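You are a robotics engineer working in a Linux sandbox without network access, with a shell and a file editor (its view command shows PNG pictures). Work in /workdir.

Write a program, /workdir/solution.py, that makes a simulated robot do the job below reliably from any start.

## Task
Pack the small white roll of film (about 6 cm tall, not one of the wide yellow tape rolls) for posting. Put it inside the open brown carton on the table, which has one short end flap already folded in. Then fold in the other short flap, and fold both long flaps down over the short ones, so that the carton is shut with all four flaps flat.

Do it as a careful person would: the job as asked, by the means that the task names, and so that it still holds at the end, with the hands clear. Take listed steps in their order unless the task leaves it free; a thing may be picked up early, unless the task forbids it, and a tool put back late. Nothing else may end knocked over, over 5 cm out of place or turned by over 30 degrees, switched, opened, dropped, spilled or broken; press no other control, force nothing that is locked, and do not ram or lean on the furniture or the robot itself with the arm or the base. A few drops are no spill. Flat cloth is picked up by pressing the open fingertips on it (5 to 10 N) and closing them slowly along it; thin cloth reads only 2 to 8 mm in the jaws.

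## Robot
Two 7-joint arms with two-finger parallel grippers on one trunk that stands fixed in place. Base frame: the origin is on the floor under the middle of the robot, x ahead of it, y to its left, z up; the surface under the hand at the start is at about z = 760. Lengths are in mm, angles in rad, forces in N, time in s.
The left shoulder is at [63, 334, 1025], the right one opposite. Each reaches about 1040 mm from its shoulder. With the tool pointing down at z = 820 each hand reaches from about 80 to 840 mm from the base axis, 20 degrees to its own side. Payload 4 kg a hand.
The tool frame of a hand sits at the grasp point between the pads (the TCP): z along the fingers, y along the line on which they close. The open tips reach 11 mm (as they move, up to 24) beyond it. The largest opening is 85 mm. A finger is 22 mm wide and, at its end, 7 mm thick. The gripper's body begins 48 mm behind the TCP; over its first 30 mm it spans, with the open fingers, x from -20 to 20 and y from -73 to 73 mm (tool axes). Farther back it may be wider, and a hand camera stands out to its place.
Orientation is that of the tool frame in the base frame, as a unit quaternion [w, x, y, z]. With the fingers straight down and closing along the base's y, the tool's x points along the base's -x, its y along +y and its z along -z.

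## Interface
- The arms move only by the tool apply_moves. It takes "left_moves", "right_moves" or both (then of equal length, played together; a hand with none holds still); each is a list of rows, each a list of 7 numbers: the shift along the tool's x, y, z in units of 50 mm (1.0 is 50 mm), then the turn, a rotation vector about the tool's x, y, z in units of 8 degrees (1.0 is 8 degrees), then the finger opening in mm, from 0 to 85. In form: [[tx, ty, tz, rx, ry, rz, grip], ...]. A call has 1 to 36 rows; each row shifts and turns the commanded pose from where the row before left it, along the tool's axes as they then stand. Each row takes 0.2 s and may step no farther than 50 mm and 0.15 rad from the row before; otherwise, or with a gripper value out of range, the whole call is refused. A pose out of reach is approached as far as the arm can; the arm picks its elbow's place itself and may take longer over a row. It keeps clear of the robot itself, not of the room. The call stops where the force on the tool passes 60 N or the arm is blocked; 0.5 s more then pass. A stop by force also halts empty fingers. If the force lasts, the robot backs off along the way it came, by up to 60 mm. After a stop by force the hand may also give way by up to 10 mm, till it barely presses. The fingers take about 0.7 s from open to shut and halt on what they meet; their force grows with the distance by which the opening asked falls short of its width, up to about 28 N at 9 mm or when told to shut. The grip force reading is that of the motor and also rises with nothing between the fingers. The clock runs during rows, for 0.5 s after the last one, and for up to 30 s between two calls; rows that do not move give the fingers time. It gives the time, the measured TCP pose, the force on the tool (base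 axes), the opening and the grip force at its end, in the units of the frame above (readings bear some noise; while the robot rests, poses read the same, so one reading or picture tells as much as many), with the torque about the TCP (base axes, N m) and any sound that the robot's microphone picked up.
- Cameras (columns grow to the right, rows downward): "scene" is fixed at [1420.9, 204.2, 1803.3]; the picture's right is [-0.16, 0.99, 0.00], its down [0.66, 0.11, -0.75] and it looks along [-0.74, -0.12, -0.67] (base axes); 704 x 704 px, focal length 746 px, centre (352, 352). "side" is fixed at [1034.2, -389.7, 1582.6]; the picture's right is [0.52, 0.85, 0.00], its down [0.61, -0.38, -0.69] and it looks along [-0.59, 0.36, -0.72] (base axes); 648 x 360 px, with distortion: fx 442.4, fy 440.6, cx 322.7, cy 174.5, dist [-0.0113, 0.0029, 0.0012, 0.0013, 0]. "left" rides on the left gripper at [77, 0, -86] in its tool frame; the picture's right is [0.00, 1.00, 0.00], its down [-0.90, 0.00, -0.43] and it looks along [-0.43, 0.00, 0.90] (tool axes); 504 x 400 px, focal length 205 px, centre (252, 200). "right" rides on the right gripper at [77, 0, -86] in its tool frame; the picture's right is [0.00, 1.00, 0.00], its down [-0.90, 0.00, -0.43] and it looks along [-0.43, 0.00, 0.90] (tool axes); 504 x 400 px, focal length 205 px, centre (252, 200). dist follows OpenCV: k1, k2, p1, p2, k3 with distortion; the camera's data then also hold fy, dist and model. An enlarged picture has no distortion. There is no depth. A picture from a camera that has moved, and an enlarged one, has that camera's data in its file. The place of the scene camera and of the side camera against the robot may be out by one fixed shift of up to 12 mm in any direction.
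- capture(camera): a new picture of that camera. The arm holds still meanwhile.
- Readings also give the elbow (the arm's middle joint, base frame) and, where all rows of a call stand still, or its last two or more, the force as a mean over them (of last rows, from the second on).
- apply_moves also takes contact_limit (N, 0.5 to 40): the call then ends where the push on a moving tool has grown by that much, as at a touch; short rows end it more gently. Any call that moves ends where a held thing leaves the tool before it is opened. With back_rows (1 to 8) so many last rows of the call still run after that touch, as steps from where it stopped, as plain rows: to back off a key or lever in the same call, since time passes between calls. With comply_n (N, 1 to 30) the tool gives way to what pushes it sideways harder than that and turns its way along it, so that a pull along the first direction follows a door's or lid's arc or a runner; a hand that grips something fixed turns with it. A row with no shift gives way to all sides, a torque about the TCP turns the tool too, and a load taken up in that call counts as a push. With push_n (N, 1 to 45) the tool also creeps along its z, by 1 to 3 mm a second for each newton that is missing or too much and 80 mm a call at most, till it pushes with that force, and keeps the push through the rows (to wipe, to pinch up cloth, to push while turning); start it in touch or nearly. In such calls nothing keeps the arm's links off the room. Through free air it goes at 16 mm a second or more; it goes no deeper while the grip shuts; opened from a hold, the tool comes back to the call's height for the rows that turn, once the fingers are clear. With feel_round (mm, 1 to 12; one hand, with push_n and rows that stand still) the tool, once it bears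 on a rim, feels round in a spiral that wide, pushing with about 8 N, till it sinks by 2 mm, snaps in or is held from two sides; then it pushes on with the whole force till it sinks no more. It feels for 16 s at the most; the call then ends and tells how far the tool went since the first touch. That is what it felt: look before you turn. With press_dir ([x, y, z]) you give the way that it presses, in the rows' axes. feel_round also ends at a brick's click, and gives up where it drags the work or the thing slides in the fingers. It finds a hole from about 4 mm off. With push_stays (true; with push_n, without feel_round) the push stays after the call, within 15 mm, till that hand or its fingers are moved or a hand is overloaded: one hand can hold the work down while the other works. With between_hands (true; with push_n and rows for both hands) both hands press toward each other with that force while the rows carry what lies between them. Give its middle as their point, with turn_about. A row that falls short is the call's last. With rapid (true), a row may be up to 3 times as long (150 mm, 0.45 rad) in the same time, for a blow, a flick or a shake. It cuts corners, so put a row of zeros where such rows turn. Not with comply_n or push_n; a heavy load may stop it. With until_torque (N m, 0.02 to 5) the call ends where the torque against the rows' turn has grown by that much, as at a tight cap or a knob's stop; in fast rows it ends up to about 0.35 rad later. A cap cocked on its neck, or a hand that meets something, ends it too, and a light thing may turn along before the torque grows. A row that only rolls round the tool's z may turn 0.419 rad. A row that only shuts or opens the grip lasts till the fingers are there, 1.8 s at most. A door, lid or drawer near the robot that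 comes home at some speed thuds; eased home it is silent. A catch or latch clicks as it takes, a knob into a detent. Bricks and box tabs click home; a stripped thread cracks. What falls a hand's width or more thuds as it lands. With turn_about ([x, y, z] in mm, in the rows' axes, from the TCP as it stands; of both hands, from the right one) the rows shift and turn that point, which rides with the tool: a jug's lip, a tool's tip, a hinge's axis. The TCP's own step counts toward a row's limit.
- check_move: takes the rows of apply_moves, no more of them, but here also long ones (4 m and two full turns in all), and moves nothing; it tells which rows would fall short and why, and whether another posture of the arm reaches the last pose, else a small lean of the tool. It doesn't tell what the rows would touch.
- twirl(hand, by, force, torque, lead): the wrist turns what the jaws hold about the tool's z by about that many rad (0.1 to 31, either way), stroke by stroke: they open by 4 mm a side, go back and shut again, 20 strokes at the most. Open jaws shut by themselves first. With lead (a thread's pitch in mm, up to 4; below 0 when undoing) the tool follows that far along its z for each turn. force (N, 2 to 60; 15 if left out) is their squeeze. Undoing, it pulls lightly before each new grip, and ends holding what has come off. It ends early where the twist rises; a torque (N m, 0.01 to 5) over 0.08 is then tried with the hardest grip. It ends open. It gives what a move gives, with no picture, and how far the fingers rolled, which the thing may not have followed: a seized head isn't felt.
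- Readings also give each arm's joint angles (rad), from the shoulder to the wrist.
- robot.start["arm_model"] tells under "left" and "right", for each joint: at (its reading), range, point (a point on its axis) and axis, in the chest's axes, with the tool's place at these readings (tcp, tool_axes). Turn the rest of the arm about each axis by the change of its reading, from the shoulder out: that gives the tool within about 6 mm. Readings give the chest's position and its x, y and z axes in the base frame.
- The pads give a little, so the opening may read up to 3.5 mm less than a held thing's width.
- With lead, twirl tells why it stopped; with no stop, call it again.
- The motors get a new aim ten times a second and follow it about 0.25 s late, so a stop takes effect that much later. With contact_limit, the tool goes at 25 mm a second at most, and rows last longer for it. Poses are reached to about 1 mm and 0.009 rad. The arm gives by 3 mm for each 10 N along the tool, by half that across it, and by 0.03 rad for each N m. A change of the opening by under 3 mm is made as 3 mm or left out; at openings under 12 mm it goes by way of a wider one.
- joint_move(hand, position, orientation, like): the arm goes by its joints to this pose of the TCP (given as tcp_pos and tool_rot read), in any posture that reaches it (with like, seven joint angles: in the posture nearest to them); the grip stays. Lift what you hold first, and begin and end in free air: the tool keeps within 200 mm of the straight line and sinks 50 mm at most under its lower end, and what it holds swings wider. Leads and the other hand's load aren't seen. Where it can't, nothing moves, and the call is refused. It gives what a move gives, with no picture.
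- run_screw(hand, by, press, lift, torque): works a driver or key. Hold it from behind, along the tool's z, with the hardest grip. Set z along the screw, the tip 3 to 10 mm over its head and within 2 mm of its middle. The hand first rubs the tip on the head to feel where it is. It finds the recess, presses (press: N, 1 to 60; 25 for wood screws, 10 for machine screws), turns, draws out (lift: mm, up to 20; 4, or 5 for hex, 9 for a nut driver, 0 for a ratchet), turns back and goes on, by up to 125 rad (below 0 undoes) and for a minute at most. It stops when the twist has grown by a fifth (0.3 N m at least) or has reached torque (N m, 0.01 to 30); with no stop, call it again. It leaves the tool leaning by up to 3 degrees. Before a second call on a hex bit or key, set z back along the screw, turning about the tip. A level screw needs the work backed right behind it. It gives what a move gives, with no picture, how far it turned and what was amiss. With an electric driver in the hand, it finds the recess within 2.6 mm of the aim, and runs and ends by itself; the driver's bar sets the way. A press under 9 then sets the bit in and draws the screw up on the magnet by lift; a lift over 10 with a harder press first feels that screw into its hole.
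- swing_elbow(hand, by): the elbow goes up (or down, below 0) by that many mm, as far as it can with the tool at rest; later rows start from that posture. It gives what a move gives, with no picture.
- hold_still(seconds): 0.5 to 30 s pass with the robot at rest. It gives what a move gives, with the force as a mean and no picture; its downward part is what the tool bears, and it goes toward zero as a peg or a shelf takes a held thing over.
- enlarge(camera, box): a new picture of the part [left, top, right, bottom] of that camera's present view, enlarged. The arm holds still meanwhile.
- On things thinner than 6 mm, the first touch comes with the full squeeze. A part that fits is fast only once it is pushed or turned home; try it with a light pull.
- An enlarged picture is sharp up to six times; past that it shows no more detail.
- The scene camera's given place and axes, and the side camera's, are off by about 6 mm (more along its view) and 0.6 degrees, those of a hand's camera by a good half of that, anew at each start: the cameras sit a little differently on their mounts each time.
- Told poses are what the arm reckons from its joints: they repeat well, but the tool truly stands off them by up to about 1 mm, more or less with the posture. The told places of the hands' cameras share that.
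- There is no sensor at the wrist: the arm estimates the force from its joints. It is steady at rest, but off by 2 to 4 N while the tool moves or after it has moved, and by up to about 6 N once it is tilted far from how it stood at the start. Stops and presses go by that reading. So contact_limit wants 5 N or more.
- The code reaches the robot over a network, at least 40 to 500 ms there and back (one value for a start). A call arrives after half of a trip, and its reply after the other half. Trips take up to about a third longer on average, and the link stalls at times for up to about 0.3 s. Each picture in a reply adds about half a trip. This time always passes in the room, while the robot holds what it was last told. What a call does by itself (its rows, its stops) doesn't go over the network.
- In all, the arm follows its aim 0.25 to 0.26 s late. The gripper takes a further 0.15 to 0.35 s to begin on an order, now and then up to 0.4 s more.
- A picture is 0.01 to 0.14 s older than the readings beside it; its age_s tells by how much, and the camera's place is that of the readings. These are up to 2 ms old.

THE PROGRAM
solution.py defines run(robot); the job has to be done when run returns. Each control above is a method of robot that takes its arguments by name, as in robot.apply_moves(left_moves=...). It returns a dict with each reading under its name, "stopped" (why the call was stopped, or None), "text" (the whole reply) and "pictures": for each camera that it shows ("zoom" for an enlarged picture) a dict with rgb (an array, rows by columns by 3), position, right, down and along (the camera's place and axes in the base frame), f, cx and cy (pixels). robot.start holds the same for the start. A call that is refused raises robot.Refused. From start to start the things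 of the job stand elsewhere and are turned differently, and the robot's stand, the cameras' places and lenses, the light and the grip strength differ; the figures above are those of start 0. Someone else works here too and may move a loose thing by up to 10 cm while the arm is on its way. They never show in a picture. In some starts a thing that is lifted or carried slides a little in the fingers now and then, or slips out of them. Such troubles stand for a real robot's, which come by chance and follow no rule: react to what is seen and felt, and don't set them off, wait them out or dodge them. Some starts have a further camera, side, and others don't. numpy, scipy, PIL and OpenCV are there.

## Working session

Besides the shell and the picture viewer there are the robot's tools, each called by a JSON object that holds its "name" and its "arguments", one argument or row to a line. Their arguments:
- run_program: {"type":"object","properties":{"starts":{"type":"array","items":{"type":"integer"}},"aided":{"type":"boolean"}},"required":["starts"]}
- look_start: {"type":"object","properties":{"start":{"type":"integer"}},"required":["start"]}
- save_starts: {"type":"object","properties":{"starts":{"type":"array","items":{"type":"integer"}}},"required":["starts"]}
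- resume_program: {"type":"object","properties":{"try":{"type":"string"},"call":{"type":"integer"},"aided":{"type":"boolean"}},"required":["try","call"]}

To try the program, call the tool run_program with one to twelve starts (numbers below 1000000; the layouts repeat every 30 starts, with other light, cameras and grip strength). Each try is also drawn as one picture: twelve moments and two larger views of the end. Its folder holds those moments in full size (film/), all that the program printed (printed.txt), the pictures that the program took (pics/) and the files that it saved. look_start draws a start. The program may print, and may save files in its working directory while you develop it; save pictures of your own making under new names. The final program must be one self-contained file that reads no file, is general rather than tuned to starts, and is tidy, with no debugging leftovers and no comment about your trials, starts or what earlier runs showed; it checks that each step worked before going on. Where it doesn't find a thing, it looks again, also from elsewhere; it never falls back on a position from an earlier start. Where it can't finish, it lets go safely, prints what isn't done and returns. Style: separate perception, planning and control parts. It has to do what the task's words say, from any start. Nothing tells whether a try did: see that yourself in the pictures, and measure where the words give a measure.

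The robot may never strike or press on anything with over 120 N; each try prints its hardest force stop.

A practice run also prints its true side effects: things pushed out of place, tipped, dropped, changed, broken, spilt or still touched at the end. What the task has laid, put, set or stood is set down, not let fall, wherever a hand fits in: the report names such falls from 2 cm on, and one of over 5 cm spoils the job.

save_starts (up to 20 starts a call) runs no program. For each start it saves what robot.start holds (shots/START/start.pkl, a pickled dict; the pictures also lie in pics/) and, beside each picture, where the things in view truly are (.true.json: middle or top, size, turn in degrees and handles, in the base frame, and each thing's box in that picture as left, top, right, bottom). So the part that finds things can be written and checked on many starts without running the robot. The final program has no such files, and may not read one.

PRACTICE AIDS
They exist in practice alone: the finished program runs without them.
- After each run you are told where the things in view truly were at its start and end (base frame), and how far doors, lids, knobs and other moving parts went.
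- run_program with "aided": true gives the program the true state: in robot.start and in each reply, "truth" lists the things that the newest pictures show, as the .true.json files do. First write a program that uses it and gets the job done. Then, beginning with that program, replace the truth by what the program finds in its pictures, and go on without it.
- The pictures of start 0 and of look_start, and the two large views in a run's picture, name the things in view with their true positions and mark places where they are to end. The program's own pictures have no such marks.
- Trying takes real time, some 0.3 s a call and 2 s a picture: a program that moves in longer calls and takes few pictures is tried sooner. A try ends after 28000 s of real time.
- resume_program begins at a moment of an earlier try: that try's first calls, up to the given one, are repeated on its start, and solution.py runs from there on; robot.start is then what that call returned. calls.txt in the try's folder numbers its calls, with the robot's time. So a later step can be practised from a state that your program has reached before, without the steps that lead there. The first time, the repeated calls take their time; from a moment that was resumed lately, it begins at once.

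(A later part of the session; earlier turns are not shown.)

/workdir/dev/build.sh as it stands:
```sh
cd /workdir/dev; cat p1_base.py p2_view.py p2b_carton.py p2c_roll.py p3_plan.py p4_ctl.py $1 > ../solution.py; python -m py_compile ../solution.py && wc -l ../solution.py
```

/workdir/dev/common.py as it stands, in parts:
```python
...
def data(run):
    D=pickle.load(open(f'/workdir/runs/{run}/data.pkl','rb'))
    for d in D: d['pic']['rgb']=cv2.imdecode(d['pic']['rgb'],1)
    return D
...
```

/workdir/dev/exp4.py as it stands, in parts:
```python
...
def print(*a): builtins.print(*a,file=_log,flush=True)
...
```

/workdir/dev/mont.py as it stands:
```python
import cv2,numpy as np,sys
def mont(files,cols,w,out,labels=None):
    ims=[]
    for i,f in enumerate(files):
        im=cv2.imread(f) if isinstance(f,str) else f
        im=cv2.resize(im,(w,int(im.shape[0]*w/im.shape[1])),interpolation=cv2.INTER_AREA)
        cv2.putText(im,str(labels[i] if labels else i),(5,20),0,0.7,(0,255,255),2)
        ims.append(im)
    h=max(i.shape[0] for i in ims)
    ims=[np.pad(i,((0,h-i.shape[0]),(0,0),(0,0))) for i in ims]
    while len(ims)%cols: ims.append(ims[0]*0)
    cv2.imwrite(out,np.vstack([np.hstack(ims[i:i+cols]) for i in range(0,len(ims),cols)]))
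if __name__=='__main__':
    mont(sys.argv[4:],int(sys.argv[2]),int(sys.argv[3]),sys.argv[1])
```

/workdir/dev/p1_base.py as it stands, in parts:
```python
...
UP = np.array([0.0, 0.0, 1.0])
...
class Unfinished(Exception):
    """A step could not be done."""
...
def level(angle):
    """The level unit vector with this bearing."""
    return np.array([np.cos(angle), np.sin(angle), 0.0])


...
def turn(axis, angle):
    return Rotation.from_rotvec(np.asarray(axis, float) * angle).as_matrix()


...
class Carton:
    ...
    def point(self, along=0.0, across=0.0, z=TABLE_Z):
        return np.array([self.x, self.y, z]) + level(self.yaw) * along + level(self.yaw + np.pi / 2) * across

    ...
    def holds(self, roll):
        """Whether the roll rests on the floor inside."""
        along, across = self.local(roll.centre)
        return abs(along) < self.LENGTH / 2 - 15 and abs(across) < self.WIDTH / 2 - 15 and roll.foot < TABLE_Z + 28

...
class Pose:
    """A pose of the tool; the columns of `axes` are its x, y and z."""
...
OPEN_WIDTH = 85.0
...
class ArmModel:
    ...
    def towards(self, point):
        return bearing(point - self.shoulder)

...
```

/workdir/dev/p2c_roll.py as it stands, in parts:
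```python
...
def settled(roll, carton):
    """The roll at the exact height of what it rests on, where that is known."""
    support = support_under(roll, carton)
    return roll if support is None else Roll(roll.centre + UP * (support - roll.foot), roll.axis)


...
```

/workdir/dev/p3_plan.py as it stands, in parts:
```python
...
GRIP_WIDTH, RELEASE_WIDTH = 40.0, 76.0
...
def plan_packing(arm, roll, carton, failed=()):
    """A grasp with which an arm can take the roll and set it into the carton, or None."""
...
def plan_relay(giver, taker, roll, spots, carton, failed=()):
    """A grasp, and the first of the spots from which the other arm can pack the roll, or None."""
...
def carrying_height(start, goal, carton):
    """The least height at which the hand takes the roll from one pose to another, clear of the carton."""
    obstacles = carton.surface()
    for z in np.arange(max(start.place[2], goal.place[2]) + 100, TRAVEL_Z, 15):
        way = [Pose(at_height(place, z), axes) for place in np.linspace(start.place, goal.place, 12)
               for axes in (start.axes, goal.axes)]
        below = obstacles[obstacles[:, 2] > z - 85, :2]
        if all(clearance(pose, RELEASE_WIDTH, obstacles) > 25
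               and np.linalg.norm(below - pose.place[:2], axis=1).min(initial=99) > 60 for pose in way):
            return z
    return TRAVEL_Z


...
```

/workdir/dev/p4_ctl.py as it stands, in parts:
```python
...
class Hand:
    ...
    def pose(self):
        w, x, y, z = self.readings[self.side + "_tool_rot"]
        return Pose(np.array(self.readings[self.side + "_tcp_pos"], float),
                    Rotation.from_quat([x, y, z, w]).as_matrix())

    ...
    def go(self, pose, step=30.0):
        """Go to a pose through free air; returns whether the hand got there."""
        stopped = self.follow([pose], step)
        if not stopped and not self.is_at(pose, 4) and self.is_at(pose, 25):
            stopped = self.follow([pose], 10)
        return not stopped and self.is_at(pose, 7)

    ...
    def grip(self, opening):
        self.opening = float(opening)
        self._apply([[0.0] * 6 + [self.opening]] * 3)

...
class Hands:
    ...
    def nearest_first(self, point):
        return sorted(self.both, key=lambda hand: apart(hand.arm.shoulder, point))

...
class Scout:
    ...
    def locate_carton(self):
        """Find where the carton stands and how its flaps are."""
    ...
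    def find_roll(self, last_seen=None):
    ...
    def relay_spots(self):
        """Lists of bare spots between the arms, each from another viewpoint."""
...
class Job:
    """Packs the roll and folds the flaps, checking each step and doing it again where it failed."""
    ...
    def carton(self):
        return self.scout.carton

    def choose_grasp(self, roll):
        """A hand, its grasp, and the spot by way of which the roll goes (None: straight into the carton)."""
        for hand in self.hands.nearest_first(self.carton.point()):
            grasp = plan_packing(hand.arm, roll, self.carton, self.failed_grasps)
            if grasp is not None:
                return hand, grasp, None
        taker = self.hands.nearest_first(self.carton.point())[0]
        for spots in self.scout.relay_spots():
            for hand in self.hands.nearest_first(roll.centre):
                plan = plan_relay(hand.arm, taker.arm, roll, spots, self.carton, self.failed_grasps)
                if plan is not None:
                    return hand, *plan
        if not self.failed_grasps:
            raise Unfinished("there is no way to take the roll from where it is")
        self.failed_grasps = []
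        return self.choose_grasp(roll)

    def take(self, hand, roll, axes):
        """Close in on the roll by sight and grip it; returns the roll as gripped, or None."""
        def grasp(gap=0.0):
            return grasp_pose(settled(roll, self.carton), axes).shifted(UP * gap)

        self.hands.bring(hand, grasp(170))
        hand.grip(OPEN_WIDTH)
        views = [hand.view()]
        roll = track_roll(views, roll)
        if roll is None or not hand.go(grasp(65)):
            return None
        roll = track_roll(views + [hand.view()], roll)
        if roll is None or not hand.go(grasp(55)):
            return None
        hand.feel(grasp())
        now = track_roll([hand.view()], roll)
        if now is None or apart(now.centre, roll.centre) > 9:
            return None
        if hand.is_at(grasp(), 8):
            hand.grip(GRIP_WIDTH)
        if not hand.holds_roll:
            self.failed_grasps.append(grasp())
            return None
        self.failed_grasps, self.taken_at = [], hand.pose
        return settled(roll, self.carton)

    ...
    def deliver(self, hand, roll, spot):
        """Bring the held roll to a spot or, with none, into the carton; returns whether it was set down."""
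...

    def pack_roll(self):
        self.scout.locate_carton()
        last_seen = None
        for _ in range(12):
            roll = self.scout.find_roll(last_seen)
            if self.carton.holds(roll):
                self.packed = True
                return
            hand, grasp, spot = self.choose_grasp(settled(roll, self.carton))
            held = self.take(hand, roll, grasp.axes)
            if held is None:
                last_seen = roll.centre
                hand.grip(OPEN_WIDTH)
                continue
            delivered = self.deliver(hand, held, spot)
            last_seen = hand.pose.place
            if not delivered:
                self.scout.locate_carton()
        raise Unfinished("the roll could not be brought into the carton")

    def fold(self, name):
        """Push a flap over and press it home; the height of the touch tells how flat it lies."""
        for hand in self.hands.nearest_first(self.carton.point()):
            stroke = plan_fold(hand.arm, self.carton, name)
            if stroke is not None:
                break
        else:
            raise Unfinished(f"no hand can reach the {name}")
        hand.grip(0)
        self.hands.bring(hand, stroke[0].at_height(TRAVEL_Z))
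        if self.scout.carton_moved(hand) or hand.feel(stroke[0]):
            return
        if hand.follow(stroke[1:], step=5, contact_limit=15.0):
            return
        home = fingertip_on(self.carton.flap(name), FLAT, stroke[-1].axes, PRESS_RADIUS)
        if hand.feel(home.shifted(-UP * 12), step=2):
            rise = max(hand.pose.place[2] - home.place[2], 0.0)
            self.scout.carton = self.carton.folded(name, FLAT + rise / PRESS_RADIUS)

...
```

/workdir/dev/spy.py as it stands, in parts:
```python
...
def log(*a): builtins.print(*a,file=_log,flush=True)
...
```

```bash
cd /workdir/dev; python - <<'E'
from common import *
D=data('011_start69')
for n,t in D[-1]['truth'].items(): print(n,{k:v for k,v in t.items() if k in('centre','size','yaw','tilt')})
E
sed -n 20,45p ../runs/011_start69/log.txt | cut -c1-150
```

```text
white film roll {'centre': [575.0, -293.0, 797.0], 'size': [58.0, 57.0, 62.0], 'yaw': -135.0, 'tilt': 0}
mailer carton {'centre': [536.0, -285.0, 796.0], 'size': [308.0, 248.0, 72.0], 'yaw': -157.0, 'tilt': 0}
mailer carton left flap {'centre': [620.0, -250.0, 832.0]}
mailer carton front flap {'centre': [513.0, -228.0, 837.0]}
mailer carton back flap {'centre': [560.0, -342.0, 837.0]}
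mailer carton right flap {'centre': [452.0, -320.0, 832.0]}
dispatch pad {'centre': [470.0, 30.0, 764.0], 'size': [105.0, 148.0, 8.0], 'yaw': -94.0, 'tilt': 0}
shipping label {'centre': [605.0, 15.0, 761.0]}
amber parcel tape {'centre': [418.0, 229.0, 782.0], 'size': [100.0, 98.0, 45.0], 'yaw': -90.0, 'tilt': 0}
mat grip pack {'centre': [569.0, 245.0, 768.0], 'size': [42.0, 100.0, 8.0], 'yaw': -93.0, 'tilt': 0}
black divider board {'centre': [572.0, 297.0, 835.0], 'size': [92.0, 226.0, 3.0], 'yaw': -111.0, 'tilt': 0}
small white box {'centre': [727.0, 343.0, 774.0], 'size': [21.0, 40.0, 26.0], 'yaw': -94.0, 'tilt': 1}
orange crayon marker {'centre': [659.0, 256.0, 774.0], 'size': [19.0, 140.0, 21.0], 'yaw': 177.0, 'tilt': 1}
pack of kraft tags {'centre': [792.0, 368.0, 769.0], 'size': [26.0, 165.0, 16.0], 'yaw': -93.0, 'tilt': 1}
black grip box {'centre': [597.0, 267.0, 797.0], 'size': [190.0, 195.0, 74.0], 'yaw': -93.0, 'tilt': 0}
white ballpoint pen {'centre': [632.0, 373.0, 766.0], 'size': [9.0, 138.0, 11.0], 'yaw': -91.0, 'tilt': 0}
used grey mailer {'centre': [896.0, 288.0, 761.0]}
green doormat {'centre': [850.0, 673.0, 763.0]}
gel corner pad {'centre': [946.0, 290.0, 765.0]}
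red doormat {'centre': [812.0, 698.0, 767.0]}
yellow parcel tape {'centre': [436.0, 334.0, 784.0], 'size': [104.0, 101.0, 48.0], 'yaw': -90.0, 'tilt': 0}
label E 318 42 backing {'centre': [605.0, 15.0, 760.0]}
tape dispenser {'centre': [960.0, -300.0, 796.0], 'size': [150.0, 58.0, 72.0], 'yaw': -85.0, 'tilt': 0}
used dark mailer {'centre': [851.0, 90.0, 765.0]}
ink pad {'centre': [1140.0, -295.0, 768.0], 'size': [110.0, 144.0, 16.0], 'yaw': -86.0, 'tilt': 0}
stapler arm {'centre': [950.0, -601.0, 801.0]}
stapler {'centre': [950.0, -600.0, 776.0], 'size': [150.0, 38.0, 32.0], 'yaw': -100.0, 'tilt': 0}
best_of_pair -> [0.80, Roll[775.  316.9 795.1]S] (0.7s)
inspect -> [0.80, Roll[775.  316.9 795.1]S] (1.9s)
find_roll -> Roll[775.  316.9 795.1]S (15.7s)
      15 apply 55.6 left [789.2, 476.8, 1018.5] w 85.3 0.0 F [1.0, -1.4, -1.3] ([778.0, 315.0, 792.0], 0)  
      16 joint 59.5 left [283.5, 612.1, 1179.8] w 85.3 0.1 F [1.4, -0.8, -2.3] ([778.0, 315.0, 792.0], 0)  
      17 joint 64.0 right [555.8, -63.2, 1086.3] w 85.3 0.1 F [1.0, -3.0, -2.2] ([778.0, 315.0, 792.0], 0)  
      18 pic right 11 ([778.0, 315.0, 792.0], 0, -90.0)
bare_spots -> [[ 805. -145.  760.], [475.  25. 760.], [ 825. -165.  760.], [ 785. -125.  760.]] (0.1s)
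choose_grasp -> [left, Pose[775. 317. 807.]lean16, [475.  25. 760.]] (0.6s)
      19 joint 69.7 right [283.2, -612.8, 1180.1] w 85.3 0.1 F [0.6, -2.7, -1.2] ([778.0, 315.0, 792.0], 0)  
      20 joint 73.8 left [775.2, 316.5, 1079.5] w 85.3 0.1 F [0.7, -1.1, 0.7] ([778.0, 315.0, 792.0], 0)  
      21 apply 75.5 left [774.8, 317.0, 977.7] w 85.3 0.1 F [-1.5, -2.5, 1.3] ([778.0, 315.0, 792.0], 0)  
      22 apply 77.0 left [774.8, 317.0, 977.3] w 85.3 0.1 F [-1.2, -2.2, 0.6] ([778.0, 315.0, 792.0], 0)  
      23 pic left 12 ([778.0, 315.0, 792.0], 0, -90.0)
track_roll -> Roll[775.  316.9 795.1]S (0.1s)
      24 apply 79.4 left [775.3, 317.7, 873.1] w 85.3 0.3 F [0.9, 0.1, -0.5] ([778.0, 315.0, 792.0], 0)  
      25 pic left 13 ([778.0, 315.0, 792.0], 0, -90.0)
track_roll -> Roll[775.4 317.1 793.9]S (0.2s)
      26 apply 81.3 left [774.8, 316.6, 861.2] w 85.3 0.1 F [1.4, -0.2, -1.5] ([778.0, 315.0, 792.0], 0)  
      27 apply 84.4 left [776.0, 317.6, 806.3] w 85.3 0.0 F [0.1, 0.1, -0.1] ([778.0, 315.0, 792.0], 0)  
      28 pic left 14 ([778.0, 315.0, 792.0], 0, -90.0)
track_roll -> Roll[776.3 317.1 793.9]S (0.2s)
      29 apply 87.3 left [776.0, 317.5, 806.4] w 58.1 42.3 F [0.2, -0.2, 0.2] ([778.0, 317.0, 792.0], 0)  
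take -> Roll[775.4 317.1 792. ]S (0.5s)
carrying_height -> 906.40 (0.0s)
      30 apply 89.3 left [775.5, 317.7, 905.7] w 58.1 42.9 F [0.2, 0.0, -0.6] ([778.0, 318.0, 891.0], 0)  
```

View /workdir/runs/011_start69/film.png

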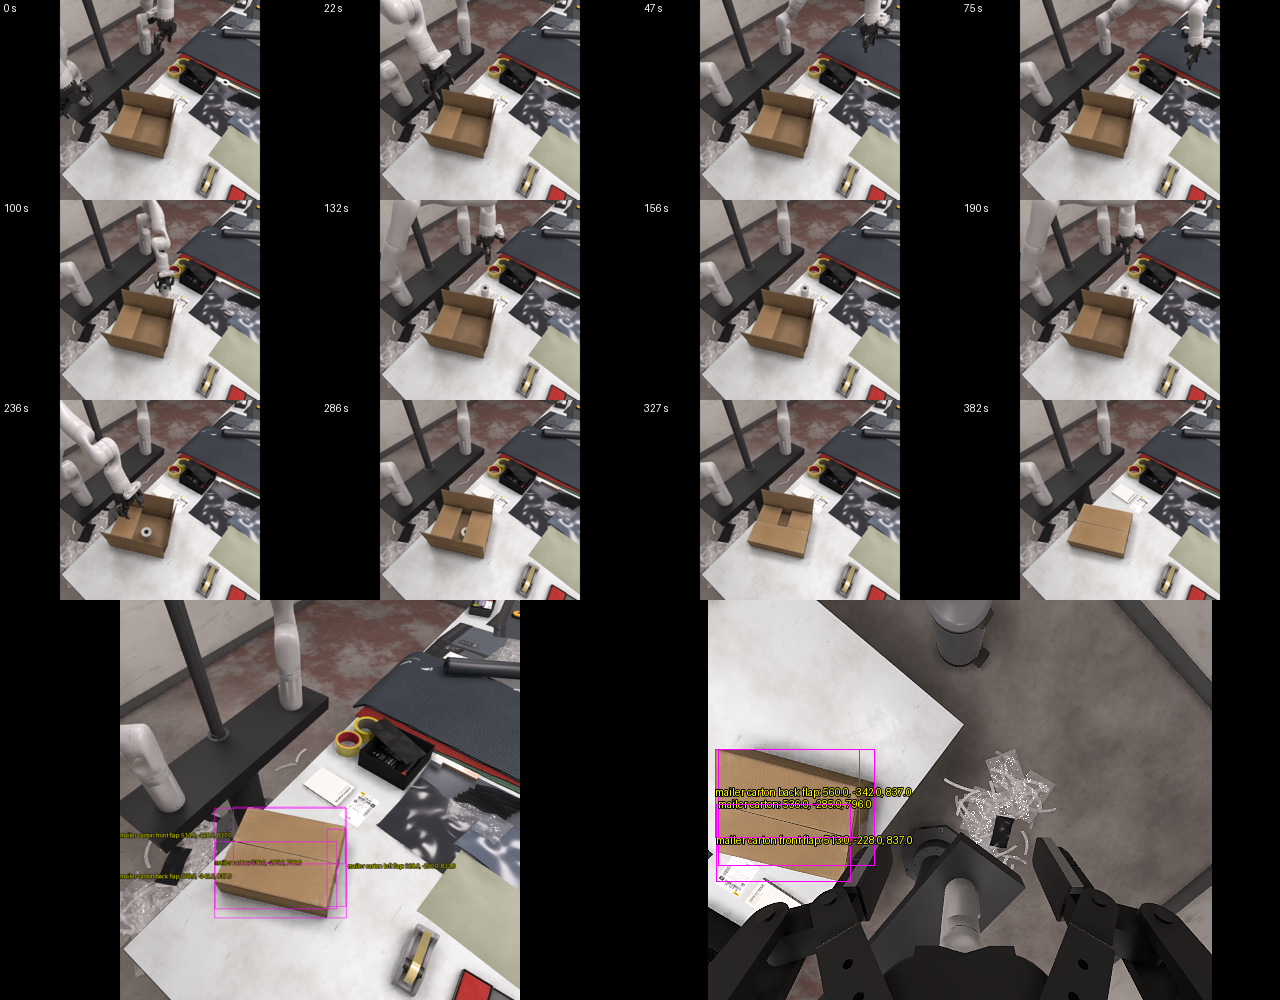

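```bash
cd /workdir/dev; python - <<'E'
s=open('p4_ctl.py').read()
a=s.index('    def pack_roll');b=s.index('    def fold(')
s=s[:a]+'''    def pack_roll(self):
        """Bring the roll into the carton; one that fell in is set down afresh, if a hand fits round it."""
        self.scout.locate_carton()
        last_seen, delivered = None, False
        for _ in range(12):
            roll = self.scout.find_roll(last_seen)
            self.packed = self.carton.holds(roll)
            plan = None if self.packed and delivered else self.choose_grasp(settled(roll, self.carton))
            if plan is None:
                break
            hand, grasp, spot = plan
            held = self.take(hand, roll, grasp.axes)
            if held is None:
                last_seen = roll.centre
                hand.grip(OPEN_WIDTH)
                continue
            self.packed = False
            delivered = self.deliver(hand, held, spot)
            last_seen = hand.pose.place
            if not delivered:
                self.scout.locate_carton()
        if not self.packed:
            raise Unfinished("the roll could not be brought into the carton")

'''+s[b:]
a=s.index('    def choose_grasp');b=s.index('    def take(')
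s=s[:a]+'''    def choose_grasp(self, roll):
        """A hand, its grasp, and the spot by way of which the roll goes (None: straight in); None if there is no way.

        Grasps like those that failed are tried again only for a roll outside the carton, as a last resort.
        """
        takers = self.hands.nearest_first(self.carton.point())
        for failed in (self.failed_grasps, []):
            for hand in takers:
                grasp = plan_packing(hand.arm, roll, self.carton, failed)
                if grasp is not None:
                    return hand, grasp, None
            if self.packed:
                break
            for spots, hand in ((s, h) for s in self.scout.relay_spots() for h in self.hands.nearest_first(roll.centre)):
                plan = plan_relay(hand.arm, takers[0].arm, roll, spots, self.carton, failed)
                if plan is not None:
                    return hand, *plan
        return None

'''+s[b:]
open('p4_ctl.py','w').write(s)
s=open('p3_plan.py').read()
s=s.replace("max(start.place[2], goal.place[2]) + 100","max(start.place[2], goal.place[2]) + 110")
open('p3_plan.py','w').write(s)
E
cat > inject.py <<'E'
# dev only: let the roll go at a chosen moment
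_carry=Job.carry
_inj={'done':0}
def carry(self,hand,poses):
    side,frac,tilt=SCEN(self)
    if not _inj['done'] and hand.side==side and len(poses)==2:
        _inj['done']=1
        if not _carry(self,hand,poses[:1]): return False
        a,b=poses
        p=Pose(a.place+(b.place-a.place)*frac,b.axes if frac>0.7 else a.axes)
        hand.go(p)
        if tilt:
            q=Pose(p.place+UP*(25 if frac>0.5 else 0),turn(level(hand.arm.towards(p.place)-np.pi/2),tilt)@p.axes);hand.go(q)
        hand.grip(85);hand.grip(GRIP_WIDTH)
        if tilt: hand.go(p)
        print('INJECT',side,round(frac,2),tilt,p.place.round());log('INJECT',side,frac,tilt,p.place.round())
        return False
    return _carry(self,hand,poses)
Job.carry=carry
E
cat > scen.py <<'E'
def SCEN(job):
    k=int(job.robot.start['pictures']['scene']['rgb'].sum())
    return 'right',1.0,(0,0.7)[k%2]
E
sh build.sh "spy.py inject.py scen.py"
```

```text
1332 ../solution.py
```

{"name": "run_program", "arguments": {
  "starts": [79,80,81,82],
  "aided": true
}}

```text
start 79: the program ran to its end; ended at 335 s after 152 calls; force stops 0; side effects: none; picture: runs/012_start79/film.png
truly, at the start (base frame, mm): white film roll middle [828.0, 365.0, 792.0], turned -90.0 degrees; mailer carton middle [544.0, -265.0, 796.0], turned 7.0 degrees; mailer carton left flap middle [386.0, -284.0, 893.0], turned to 7.0 degrees (shut -90.0, open 60.0); mailer carton front flap middle [559.0, -392.0, 897.0], turned to 6.0 degrees (shut -90.0, open 60.0); mailer carton back flap middle [529.0, -140.0, 898.0], turned to 4.0 degrees (shut -90.0, open 60.0); dispatch pad middle [520.0, 80.0, 764.0], turned -94.0 degrees; shipping label middle [655.0, 65.0, 761.0], its own corners [[614.0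, 2.0, 761.0], [690.0, -2.0, 761.0], [696.0, 128.0, 761.0], [620.0, 132.0, 761.0]], 100% lying open; mailer carton right flap middle [634.0, -254.0, 832.0], turned to -90.0 degrees (shut -90.0, open 60.0); mat grip pack middle [613.0, 251.0, 776.0], turned -93.0 degrees; amber parcel tape middle [468.0, 279.0, 782.0], turned -90.0 degrees; mat grip pack middle [611.0, 296.0, 776.0], turned -93.0 degrees; black divider board middle [622.0, 347.0, 835.0], turned -111.0 degrees; mat grip pack middle [619.0, 295.0, 768.0], turned -93.0 degrees; black grip box middle [647.0, 317.0, 797.0], turned -93.0 degrees
truly, at the end (base frame, mm): white film roll middle [485.0, -272.0, 797.0], turned -99.0 degrees; mailer carton middle [544.0, -265.0, 796.0], turned 7.0 degrees; mailer carton left flap middle [454.0, -276.0, 832.0], turned to -90.0 degrees (shut -90.0, open 60.0); mailer carton front flap middle [551.0, -326.0, 837.0], turned to -90.0 degrees (shut -90.0, open 60.0); mailer carton back flap middle [537.0, -204.0, 837.0], turned to -90.0 degrees (shut -90.0, open 60.0)
truly, parts that move: mailer carton left flap turns from -90 (shut) to 60 (open) degrees: 7 at the start, -90 to 7 on the way, -90 at the end; mailer carton front flap turns from -90 (shut) to 60 (open) degrees: 6 at the start, -90 to 6.1 on the way, -90 at the end; mailer carton back flap turns from -90 (shut) to 60 (open) degrees: 4 at the start, -90 to 4 on the way, -90 at the end; mailer carton right flap turns from -90 (shut) to 60 (open) degrees: -90 at the start, -90 to -90 on the way, -90 at the end
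The roll is packed and the carton is shut.

start 80: the program ran to its end; ended at 332 s after 152 calls; force stops 0; side effects: none; picture: runs/012_start80/film.png
truly, at the start (base frame, mm): white film roll middle [778.0, 215.0, 792.0], turned -90.0 degrees; mailer carton middle [490.0, -364.0, 796.0], turned 114.0 degrees; mailer carton left flap middle [554.0, -510.0, 893.0], turned to 7.0 degrees (shut -90.0, open 60.0); mailer carton front flap middle [607.0, -313.0, 897.0], turned to 6.0 degrees (shut -90.0, open 60.0); mailer carton back flap middle [374.0, -415.0, 898.0], turned to 4.0 degrees (shut -90.0, open 60.0); mailer carton right flap middle [453.0, -281.0, 832.0], turned to -90.0 degrees (shut -90.0, open 60.0); dispatch pad middle [470.0, -70.0, 764.0], turned -94.0 degrees; amber parcel tape middle [418.0, 129.0, 782.0], turned -90.0 degrees; mat grip pack middle [563.0, 101.0, 776.0], turned -93.0 degrees; black divider board middle [572.0, 197.0, 835.0], turned -112.0 degrees; shipping label middle [605.0, -85.0, 761.0], its own corners [[564.0, -148.0, 761.0], [640.0, -152.0, 761.0], [646.0, -22.0, 761.0], [570.0, -18.0, 761.0]], 100% lying open
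truly, at the end (base frame, mm): white film roll middle [540.0, -410.0, 795.0], turned -55.0 degrees; mailer carton middle [490.0, -364.0, 796.0], turned 114.0 degrees; mailer carton left flap middle [527.0, -447.0, 832.0], turned to -90.0 degrees (shut -90.0, open 60.0); mailer carton front flap middle [546.0, -339.0, 837.0], turned to -90.0 degrees (shut -90.0, open 60.0); mailer carton back flap middle [434.0, -389.0, 837.0], turned to -90.0 degrees (shut -90.0, open 60.0)
truly, parts that move: mailer carton left flap turns from -90 (shut) to 60 (open) degrees: 7 at the start, -90 to 7 on the way, -90 at the end; mailer carton front flap turns from -90 (shut) to 60 (open) degrees: 6 at the start, -90 to 6.1 on the way, -90 at the end; mailer carton back flap turns from -90 (shut) to 60 (open) degrees: 4 at the start, -90 to 4.1 on the way, -90 at the end; mailer carton right flap turns from -90 (shut) to 60 (open) degrees: -90 at the start, -90 to -90 on the way, -90 at the end
INJECT right 1.0 0.7 [ 490. -425.  922.]
The roll is packed and the carton is shut.

start 81: the program ran to its end; ended at 484 s after 229 calls; force stops 0; side effects: none; picture: runs/012_start81/film.png
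truly, at the start (base frame, mm): white film roll middle [828.0, 315.0, 792.0], turned -90.0 degrees; mailer carton middle [567.0, -462.0, 796.0], turned -20.0 degrees; mailer carton left flap middle [417.0, -408.0, 893.0], turned to 7.0 degrees (shut -90.0, open 60.0); mailer carton front flap middle [523.0, -583.0, 897.0], turned to 6.0 degrees (shut -90.0, open 60.0); mailer carton back flap middle [610.0, -343.0, 898.0], turned to 4.0 degrees (shut -90.0, open 60.0); mailer carton right flap middle [653.0, -493.0, 832.0], turned to -90.0 degrees (shut -90.0, open 60.0); dispatch pad middle [520.0, 30.0, 764.0], turned -94.0 degrees
truly, at the end (base frame, mm): white film roll middle [510.0, -449.0, 797.0], turned -139.0 degrees; mailer carton middle [567.0, -462.0, 796.0], turned -20.0 degrees; mailer carton left flap middle [482.0, -431.0, 832.0], turned to -90.0 degrees (shut -90.0, open 60.0); mailer carton front flap middle [546.0, -520.0, 837.0], turned to -90.0 degrees (shut -90.0, open 60.0); mailer carton back flap middle [588.0, -404.0, 837.0], turned to -90.0 degrees (shut -90.0, open 60.0)
truly, parts that move: mailer carton left flap turns from -90 (shut) to 60 (open) degrees: 7 at the start, -90 to 7 on the way, -90 at the end; mailer carton front flap turns from -90 (shut) to 60 (open) degrees: 6 at the start, -90 to 6.1 on the way, -90 at the end; mailer carton back flap turns from -90 (shut) to 60 (open) degrees: 4 at the start, -90 to 4 on the way, -90 at the end; mailer carton right flap turns from -90 (shut) to 60 (open) degrees: -90 at the start, -90 to -90 on the way, -90 at the end
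The roll is packed and the carton is shut.

start 82: the program ran to its end; ended at 371 s after 151 calls; force stops 0; side effects: film roll was dropped, not set down; picture: runs/012_start82/film.png
truly, at the start (base frame, mm): white film roll middle [805.0, 257.0, 792.0], turned -93.0 degrees; mailer carton middle [498.0, -329.0, 796.0], turned -70.0 degrees; mailer carton left flap middle [443.0, -179.0, 893.0], turned to 7.0 degrees (shut -90.0, open 60.0); mailer carton front flap middle [377.0, -373.0, 897.0], turned to 6.0 degrees (shut -90.0, open 60.0); mailer carton back flap middle [617.0, -286.0, 898.0], turned to 4.0 degrees (shut -90.0, open 60.0); dispatch pad middle [470.0, -20.0, 764.0], turned -94.0 degrees; shipping label middle [605.0, -35.0, 761.0], its own corners [[564.0, -98.0, 761.0], [640.0, -102.0, 761.0], [646.0, 28.0, 761.0], [570.0, 32.0, 761.0]], 100% lying open; mailer carton right flap middle [529.0, -414.0, 832.0], turned to -90.0 degrees (shut -90.0, open 60.0); mat grip pack middle [563.0, 151.0, 776.0], turned -93.0 degrees; black divider board middle [572.0, 247.0, 835.0], turned -111.0 degrees; mat grip pack middle [561.0, 196.0, 776.0], turned -93.0 degrees; amber parcel tape middle [418.0, 179.0, 782.0], turned -90.0 degrees; mat grip pack middle [569.0, 195.0, 768.0], turned -93.0 degrees; black grip box middle [597.0, 217.0, 797.0], turned -93.0 degrees; orange crayon marker middle [659.0, 206.0, 774.0], turned 177.0 degrees; mat grip pack middle [571.0, 240.0, 776.0], turned -93.0 degrees
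truly, at the end (base frame, mm): white film roll middle [476.0, -272.0, 797.0], turned 58.0 degrees; mailer carton middle [498.0, -329.0, 796.0], turned -70.0 degrees; mailer carton left flap middle [467.0, -243.0, 832.0], turned to -90.0 degrees (shut -90.0, open 60.0); mailer carton front flap middle [440.0, -350.0, 837.0], turned to -90.0 degrees (shut -90.0, open 60.0); mailer carton back flap middle [556.0, -308.0, 837.0], turned to -90.0 degrees (shut -90.0, open 60.0)
truly, parts that move: mailer carton left flap turns from -90 (shut) to 60 (open) degrees: 7 at the start, -90 to 7 on the way, -90 at the end; mailer carton front flap turns from -90 (shut) to 60 (open) degrees: 6 at the start, -90 to 6.1 on the way, -90 at the end; mailer carton back flap turns from -90 (shut) to 60 (open) degrees: 4 at the start, -90 to 4.1 on the way, -90 at the end; mailer carton right flap turns from -90 (shut) to 60 (open) degrees: -90 at the start, -90 to -90 on the way, -90 at the end
INJECT right 1.0 0 [ 476. -273. 1042.]
The roll is packed and the carton is shut.
```

```bash
cd /workdir/runs; cat > ../dev/show.sh <<'E'
for d in "$@"; do echo == $d; sed 's/^      /  /; s/apply //; s/ F \[[^]]*\]//' /workdir/runs/$d/log.txt | grep -E '^(INJ|inspect|choose|take|deliver|carton_moved -> T|put_back)|left the' | cut -c1-150; done
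E
sh ../dev/show.sh 012_start79 012_start80 012_start81 012_start82; grep -B4 -A3 INJECT 012_start82/log.txt | cut -c1-200;  grep -B8 -A3 'left the' 012_start79/log.txt | cut -c1-300
```

```text
== 012_start79
inspect -> [0.75, Roll[828.2 368.2 780.5]S] (1.0s)
choose_grasp -> [left, Pose[828. 368. 807.]lean24, [520.  80. 760.]] (0.3s)
take -> Roll[828.8 367.8 792. ]S (0.5s)
deliver -> True (0.0s)
inspect -> [0.72, Roll[520.8  83.  788.5]S] (2.2s)
choose_grasp -> [right, Pose[521.  83. 807.]lean0, None] (0.0s)
take -> Roll[520.7  80.5 792. ]S (0.5s)
  58 129.8 right [520.6, 80.2, 957.7] w 40.3 0.1 ([508.0, 90.0, 799.0], 0) stopped in row 8 (right hand): the held thing left the tool; the comma 
deliver -> False (0.1s)
inspect -> [0.70, Roll[509.1  92.7 788.4]S] (2.1s)
choose_grasp -> [right, Pose[509.  93. 807.]lean0, None] (0.0s)
take -> Roll[509.2  90.  792. ]S (0.5s)
deliver -> True (0.2s)
inspect -> [0.75, Roll[ 487.1 -272.4  796.4]S] (0.4s)
== 012_start80
inspect -> [0.74, Roll[780.2 213.3 796.4]S] (1.1s)
choose_grasp -> [left, Pose[780. 213. 807.]lean16, [470. -65. 760.]] (0.5s)
take -> Roll[779.4 212.9 792. ]S (0.4s)
deliver -> True (0.0s)
inspect -> [0.69, Roll[469.9 -61.4 792.9]S] (2.0s)
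choose_grasp -> [right, Pose[470. -61. 807.]lean0, None] (0.2s)
take -> Roll[469.  -62.8 792. ]S (0.4s)
INJECT right 1.0 0.7 [ 490. -425.  922.]
deliver -> False (0.2s)
inspect -> [0.71, Roll[ 466.6 -417.5  789.3]L166] (0.7s)
choose_grasp -> [right, Pose[ 467. -418.  798.]lean24, None] (0.8s)
take -> Roll[ 466.  -419.3  794.7]L168 (0.5s)
deliver -> True (0.3s)
inspect -> [0.68, Roll[ 540.9 -409.8  791.4]L34] (0.6s)
== 012_start81
inspect -> [0.76, Roll[825.  313.2 791.9]S] (1.0s)
choose_grasp -> [left, Pose[825. 313. 807.]lean24, [ 650. -130.  760.]] (0.2s)
take -> Roll[824.5 312.4 792. ]S (0.4s)
  31 77.0 left [823.0, 307.9, 917.4] w 39.9 0.1 ([827.0, 329.0, 792.0], 0) stopped in row 1 (left hand): the held thing left the tool; the comman 
deliver -> False (0.0s)
inspect -> [0.73, Roll[823.3 327.4 791.9]S] (1.9s)
choose_grasp -> [left, Pose[823. 327. 807.]lean24, [ 640. -125.  760.]] (0.2s)
take -> Roll[823.2 326.7 792. ]S (0.5s)
deliver -> True (0.0s)
inspect -> [0.72, Roll[ 643.2 -125.   789.2]S] (3.3s)
choose_grasp -> [right, Pose[ 643. -125.  807.]lean0, None] (0.0s)
take -> Roll[ 642.4 -126.7  792. ]S (0.5s)
  87 191.6 right [641.9, -125.7, 943.7] w 40.3 0.0 ([641.0, -127.0, 791.0], 0) stopped in row 7 (right hand): the held thing left the tool; the comma 
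deliver -> False (0.1s)
inspect -> [0.72, Roll[ 642.4 -125.7  788.5]S] (1.9s)
choose_grasp -> [right, Pose[ 642. -126.  807.]lean0, None] (0.0s)
take -> Roll[ 641.2 -126.7  792. ]S (0.4s)
  112 235.8 right [641.5, -127.7, 995.9] w 39.5 0.0 ([643.0, -127.0, 793.0], 0) stopped in row 10 (right hand): the held thing left the tool; the comm
deliver -> False (0.0s)
inspect -> [0.72, Roll[ 643.9 -126.2  786.9]S] (2.9s)
choose_grasp -> [right, Pose[ 644. -126.  807.]lean0, None] (0.1s)
take -> Roll[ 642.4 -126.8  792. ]S (0.4s)
  137 277.9 right [641.7, -126.8, 922.1] w 39.9 0.1 ([629.0, -151.0, 791.0], 0) stopped in row 6 (right hand): the held thing left the tool; the comma
deliver -> False (0.1s)
inspect -> [0.69, Roll[ 630.  -149.7  789.4]S] (2.9s)
choose_grasp -> [right, Pose[ 630. -150.  807.]lean0, None] (0.0s)
take -> Roll[ 628.6 -151.3  792. ]S (0.5s)
deliver -> True (0.2s)
inspect -> [0.79, Roll[ 511.4 -448.9  794.1]S] (0.5s)
== 012_start82
inspect -> [0.77, Roll[802.6 256.8 791. ]S] (1.1s)
choose_grasp -> [left, Pose[803. 257. 807.]lean16, [470. -15. 760.]] (0.6s)
take -> Roll[802.1 256.  792. ]S (0.5s)
deliver -> True (0.0s)
inspect -> [0.73, Roll[472.2 -15.6 796. ]S] (2.3s)
choose_grasp -> [right, Pose[472. -16. 807.]lean0, None] (0.3s)
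take -> Roll[471.3 -15.7 792. ]S (0.5s)
INJECT right 1.0 0 [ 476. -273. 1042.]
deliver -> False (0.2s)
inspect -> [0.62, Roll[ 477.2 -269.3  795.7]S] (0.8s)
choose_grasp -> [right, Pose[ 477. -269.  812.]lean0, None] (0.3s)
take -> Roll[ 476.  -269.9  797. ]S (0.4s)
deliver -> True (0.4s)
inspect -> [0.67, Roll[ 477.4 -269.8  795.7]S] (0.5s)
      57 apply 141.5 right [471.6, -16.8, 1041.9] w 58.0 44.7 F [1.8, -0.2, -4.3] ([471.0, -17.0, 1034.0], 0)  
      58 apply 145.9 right [475.8, -272.5, 1041.7] w 58.0 44.7 F [-1.0, 1.2, -2.9] ([476.0, -272.0, 1034.0], 0)  
      59 apply 148.0 right [475.8, -272.3, 1041.5] w 85.2 0.1 F [-0.9, 2.2, -1.3] ([476.0, -272.0, 797.0], 0)  ['heard: thud']
      60 apply 150.2 right [475.8, -272.2, 1041.5] w 40.4 0.0 F [-0.9, 2.1, -1.3] ([476.0, -272.0, 797.0], 0)  
INJECT right 1.0 0 [ 476. -273. 1042.]
deliver -> False (0.2s)
      61 apply 151.6 right [475.6, -272.4, 1080.6] w 40.4 0.0 F [-0.2, -1.5, -1.1] ([476.0, -272.0, 797.0], 0)  
      62 joint 156.3 right [283.5, -611.9, 1180.3] w 40.4 0.1 F [1.8, 0.7, -1.6] ([476.0, -272.0, 797.0], 0)  
track_roll -> Roll[520.7  80.5 796.3]S (0.2s)
      54 apply 122.5 right [521.0, 80.3, 861.7] w 85.2 0.1 F [-1.4, -1.3, -0.1] ([519.0, 80.0, 799.0], 0)  
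      55 apply 125.3 right [520.5, 80.1, 806.6] w 85.2 0.1 F [0.1, 0.3, -1.3] ([519.0, 80.0, 799.0], 0)  
      56 pic right 19 ([519.0, 80.0, 799.0], 0, -72.0)
track_roll -> Roll[520.3  79.4 796.3]S (0.1s)
      57 apply 127.6 right [520.4, 80.1, 806.8] w 58.0 27.1 F [0.0, 0.3, -1.1] ([520.0, 80.0, 799.0], 0)  
take -> Roll[520.7  80.5 792. ]S (0.5s)
carrying_height -> 1056.80 (0.1s)
      58 apply 129.8 right [520.6, 80.2, 957.7] w 40.3 0.1 F [-0.2, -1.2, -2.2] ([508.0, 90.0, 799.0], 0) stopped in row 8 (right hand): the held thing left the tool; the comma 
      59 apply 131.1 right [520.7, 80.3, 957.6] w 40.3 0.1 F [-0.4, -1.2, -2.3] ([508.0, 90.0, 799.0], 0)  
deliver -> False (0.1s)
      60 apply 132.8 right [520.7, 79.9, 1080.1] w 40.3 0.2 F [-0.6, 1.1, -2.7] ([508.0, 90.0, 799.0], 0)  
```

```bash
cd /workdir/dev; cat > scen.py <<'E'
def SCEN(job):
    k=int(job.robot.start['pictures']['scene']['rgb'].sum())
    return 'right',(0.0,0.0,0.35,0.55,0.7)[k%5],0
E
sh build.sh "spy.py inject.py scen.py"
```

```text
1332 ../solution.py
```

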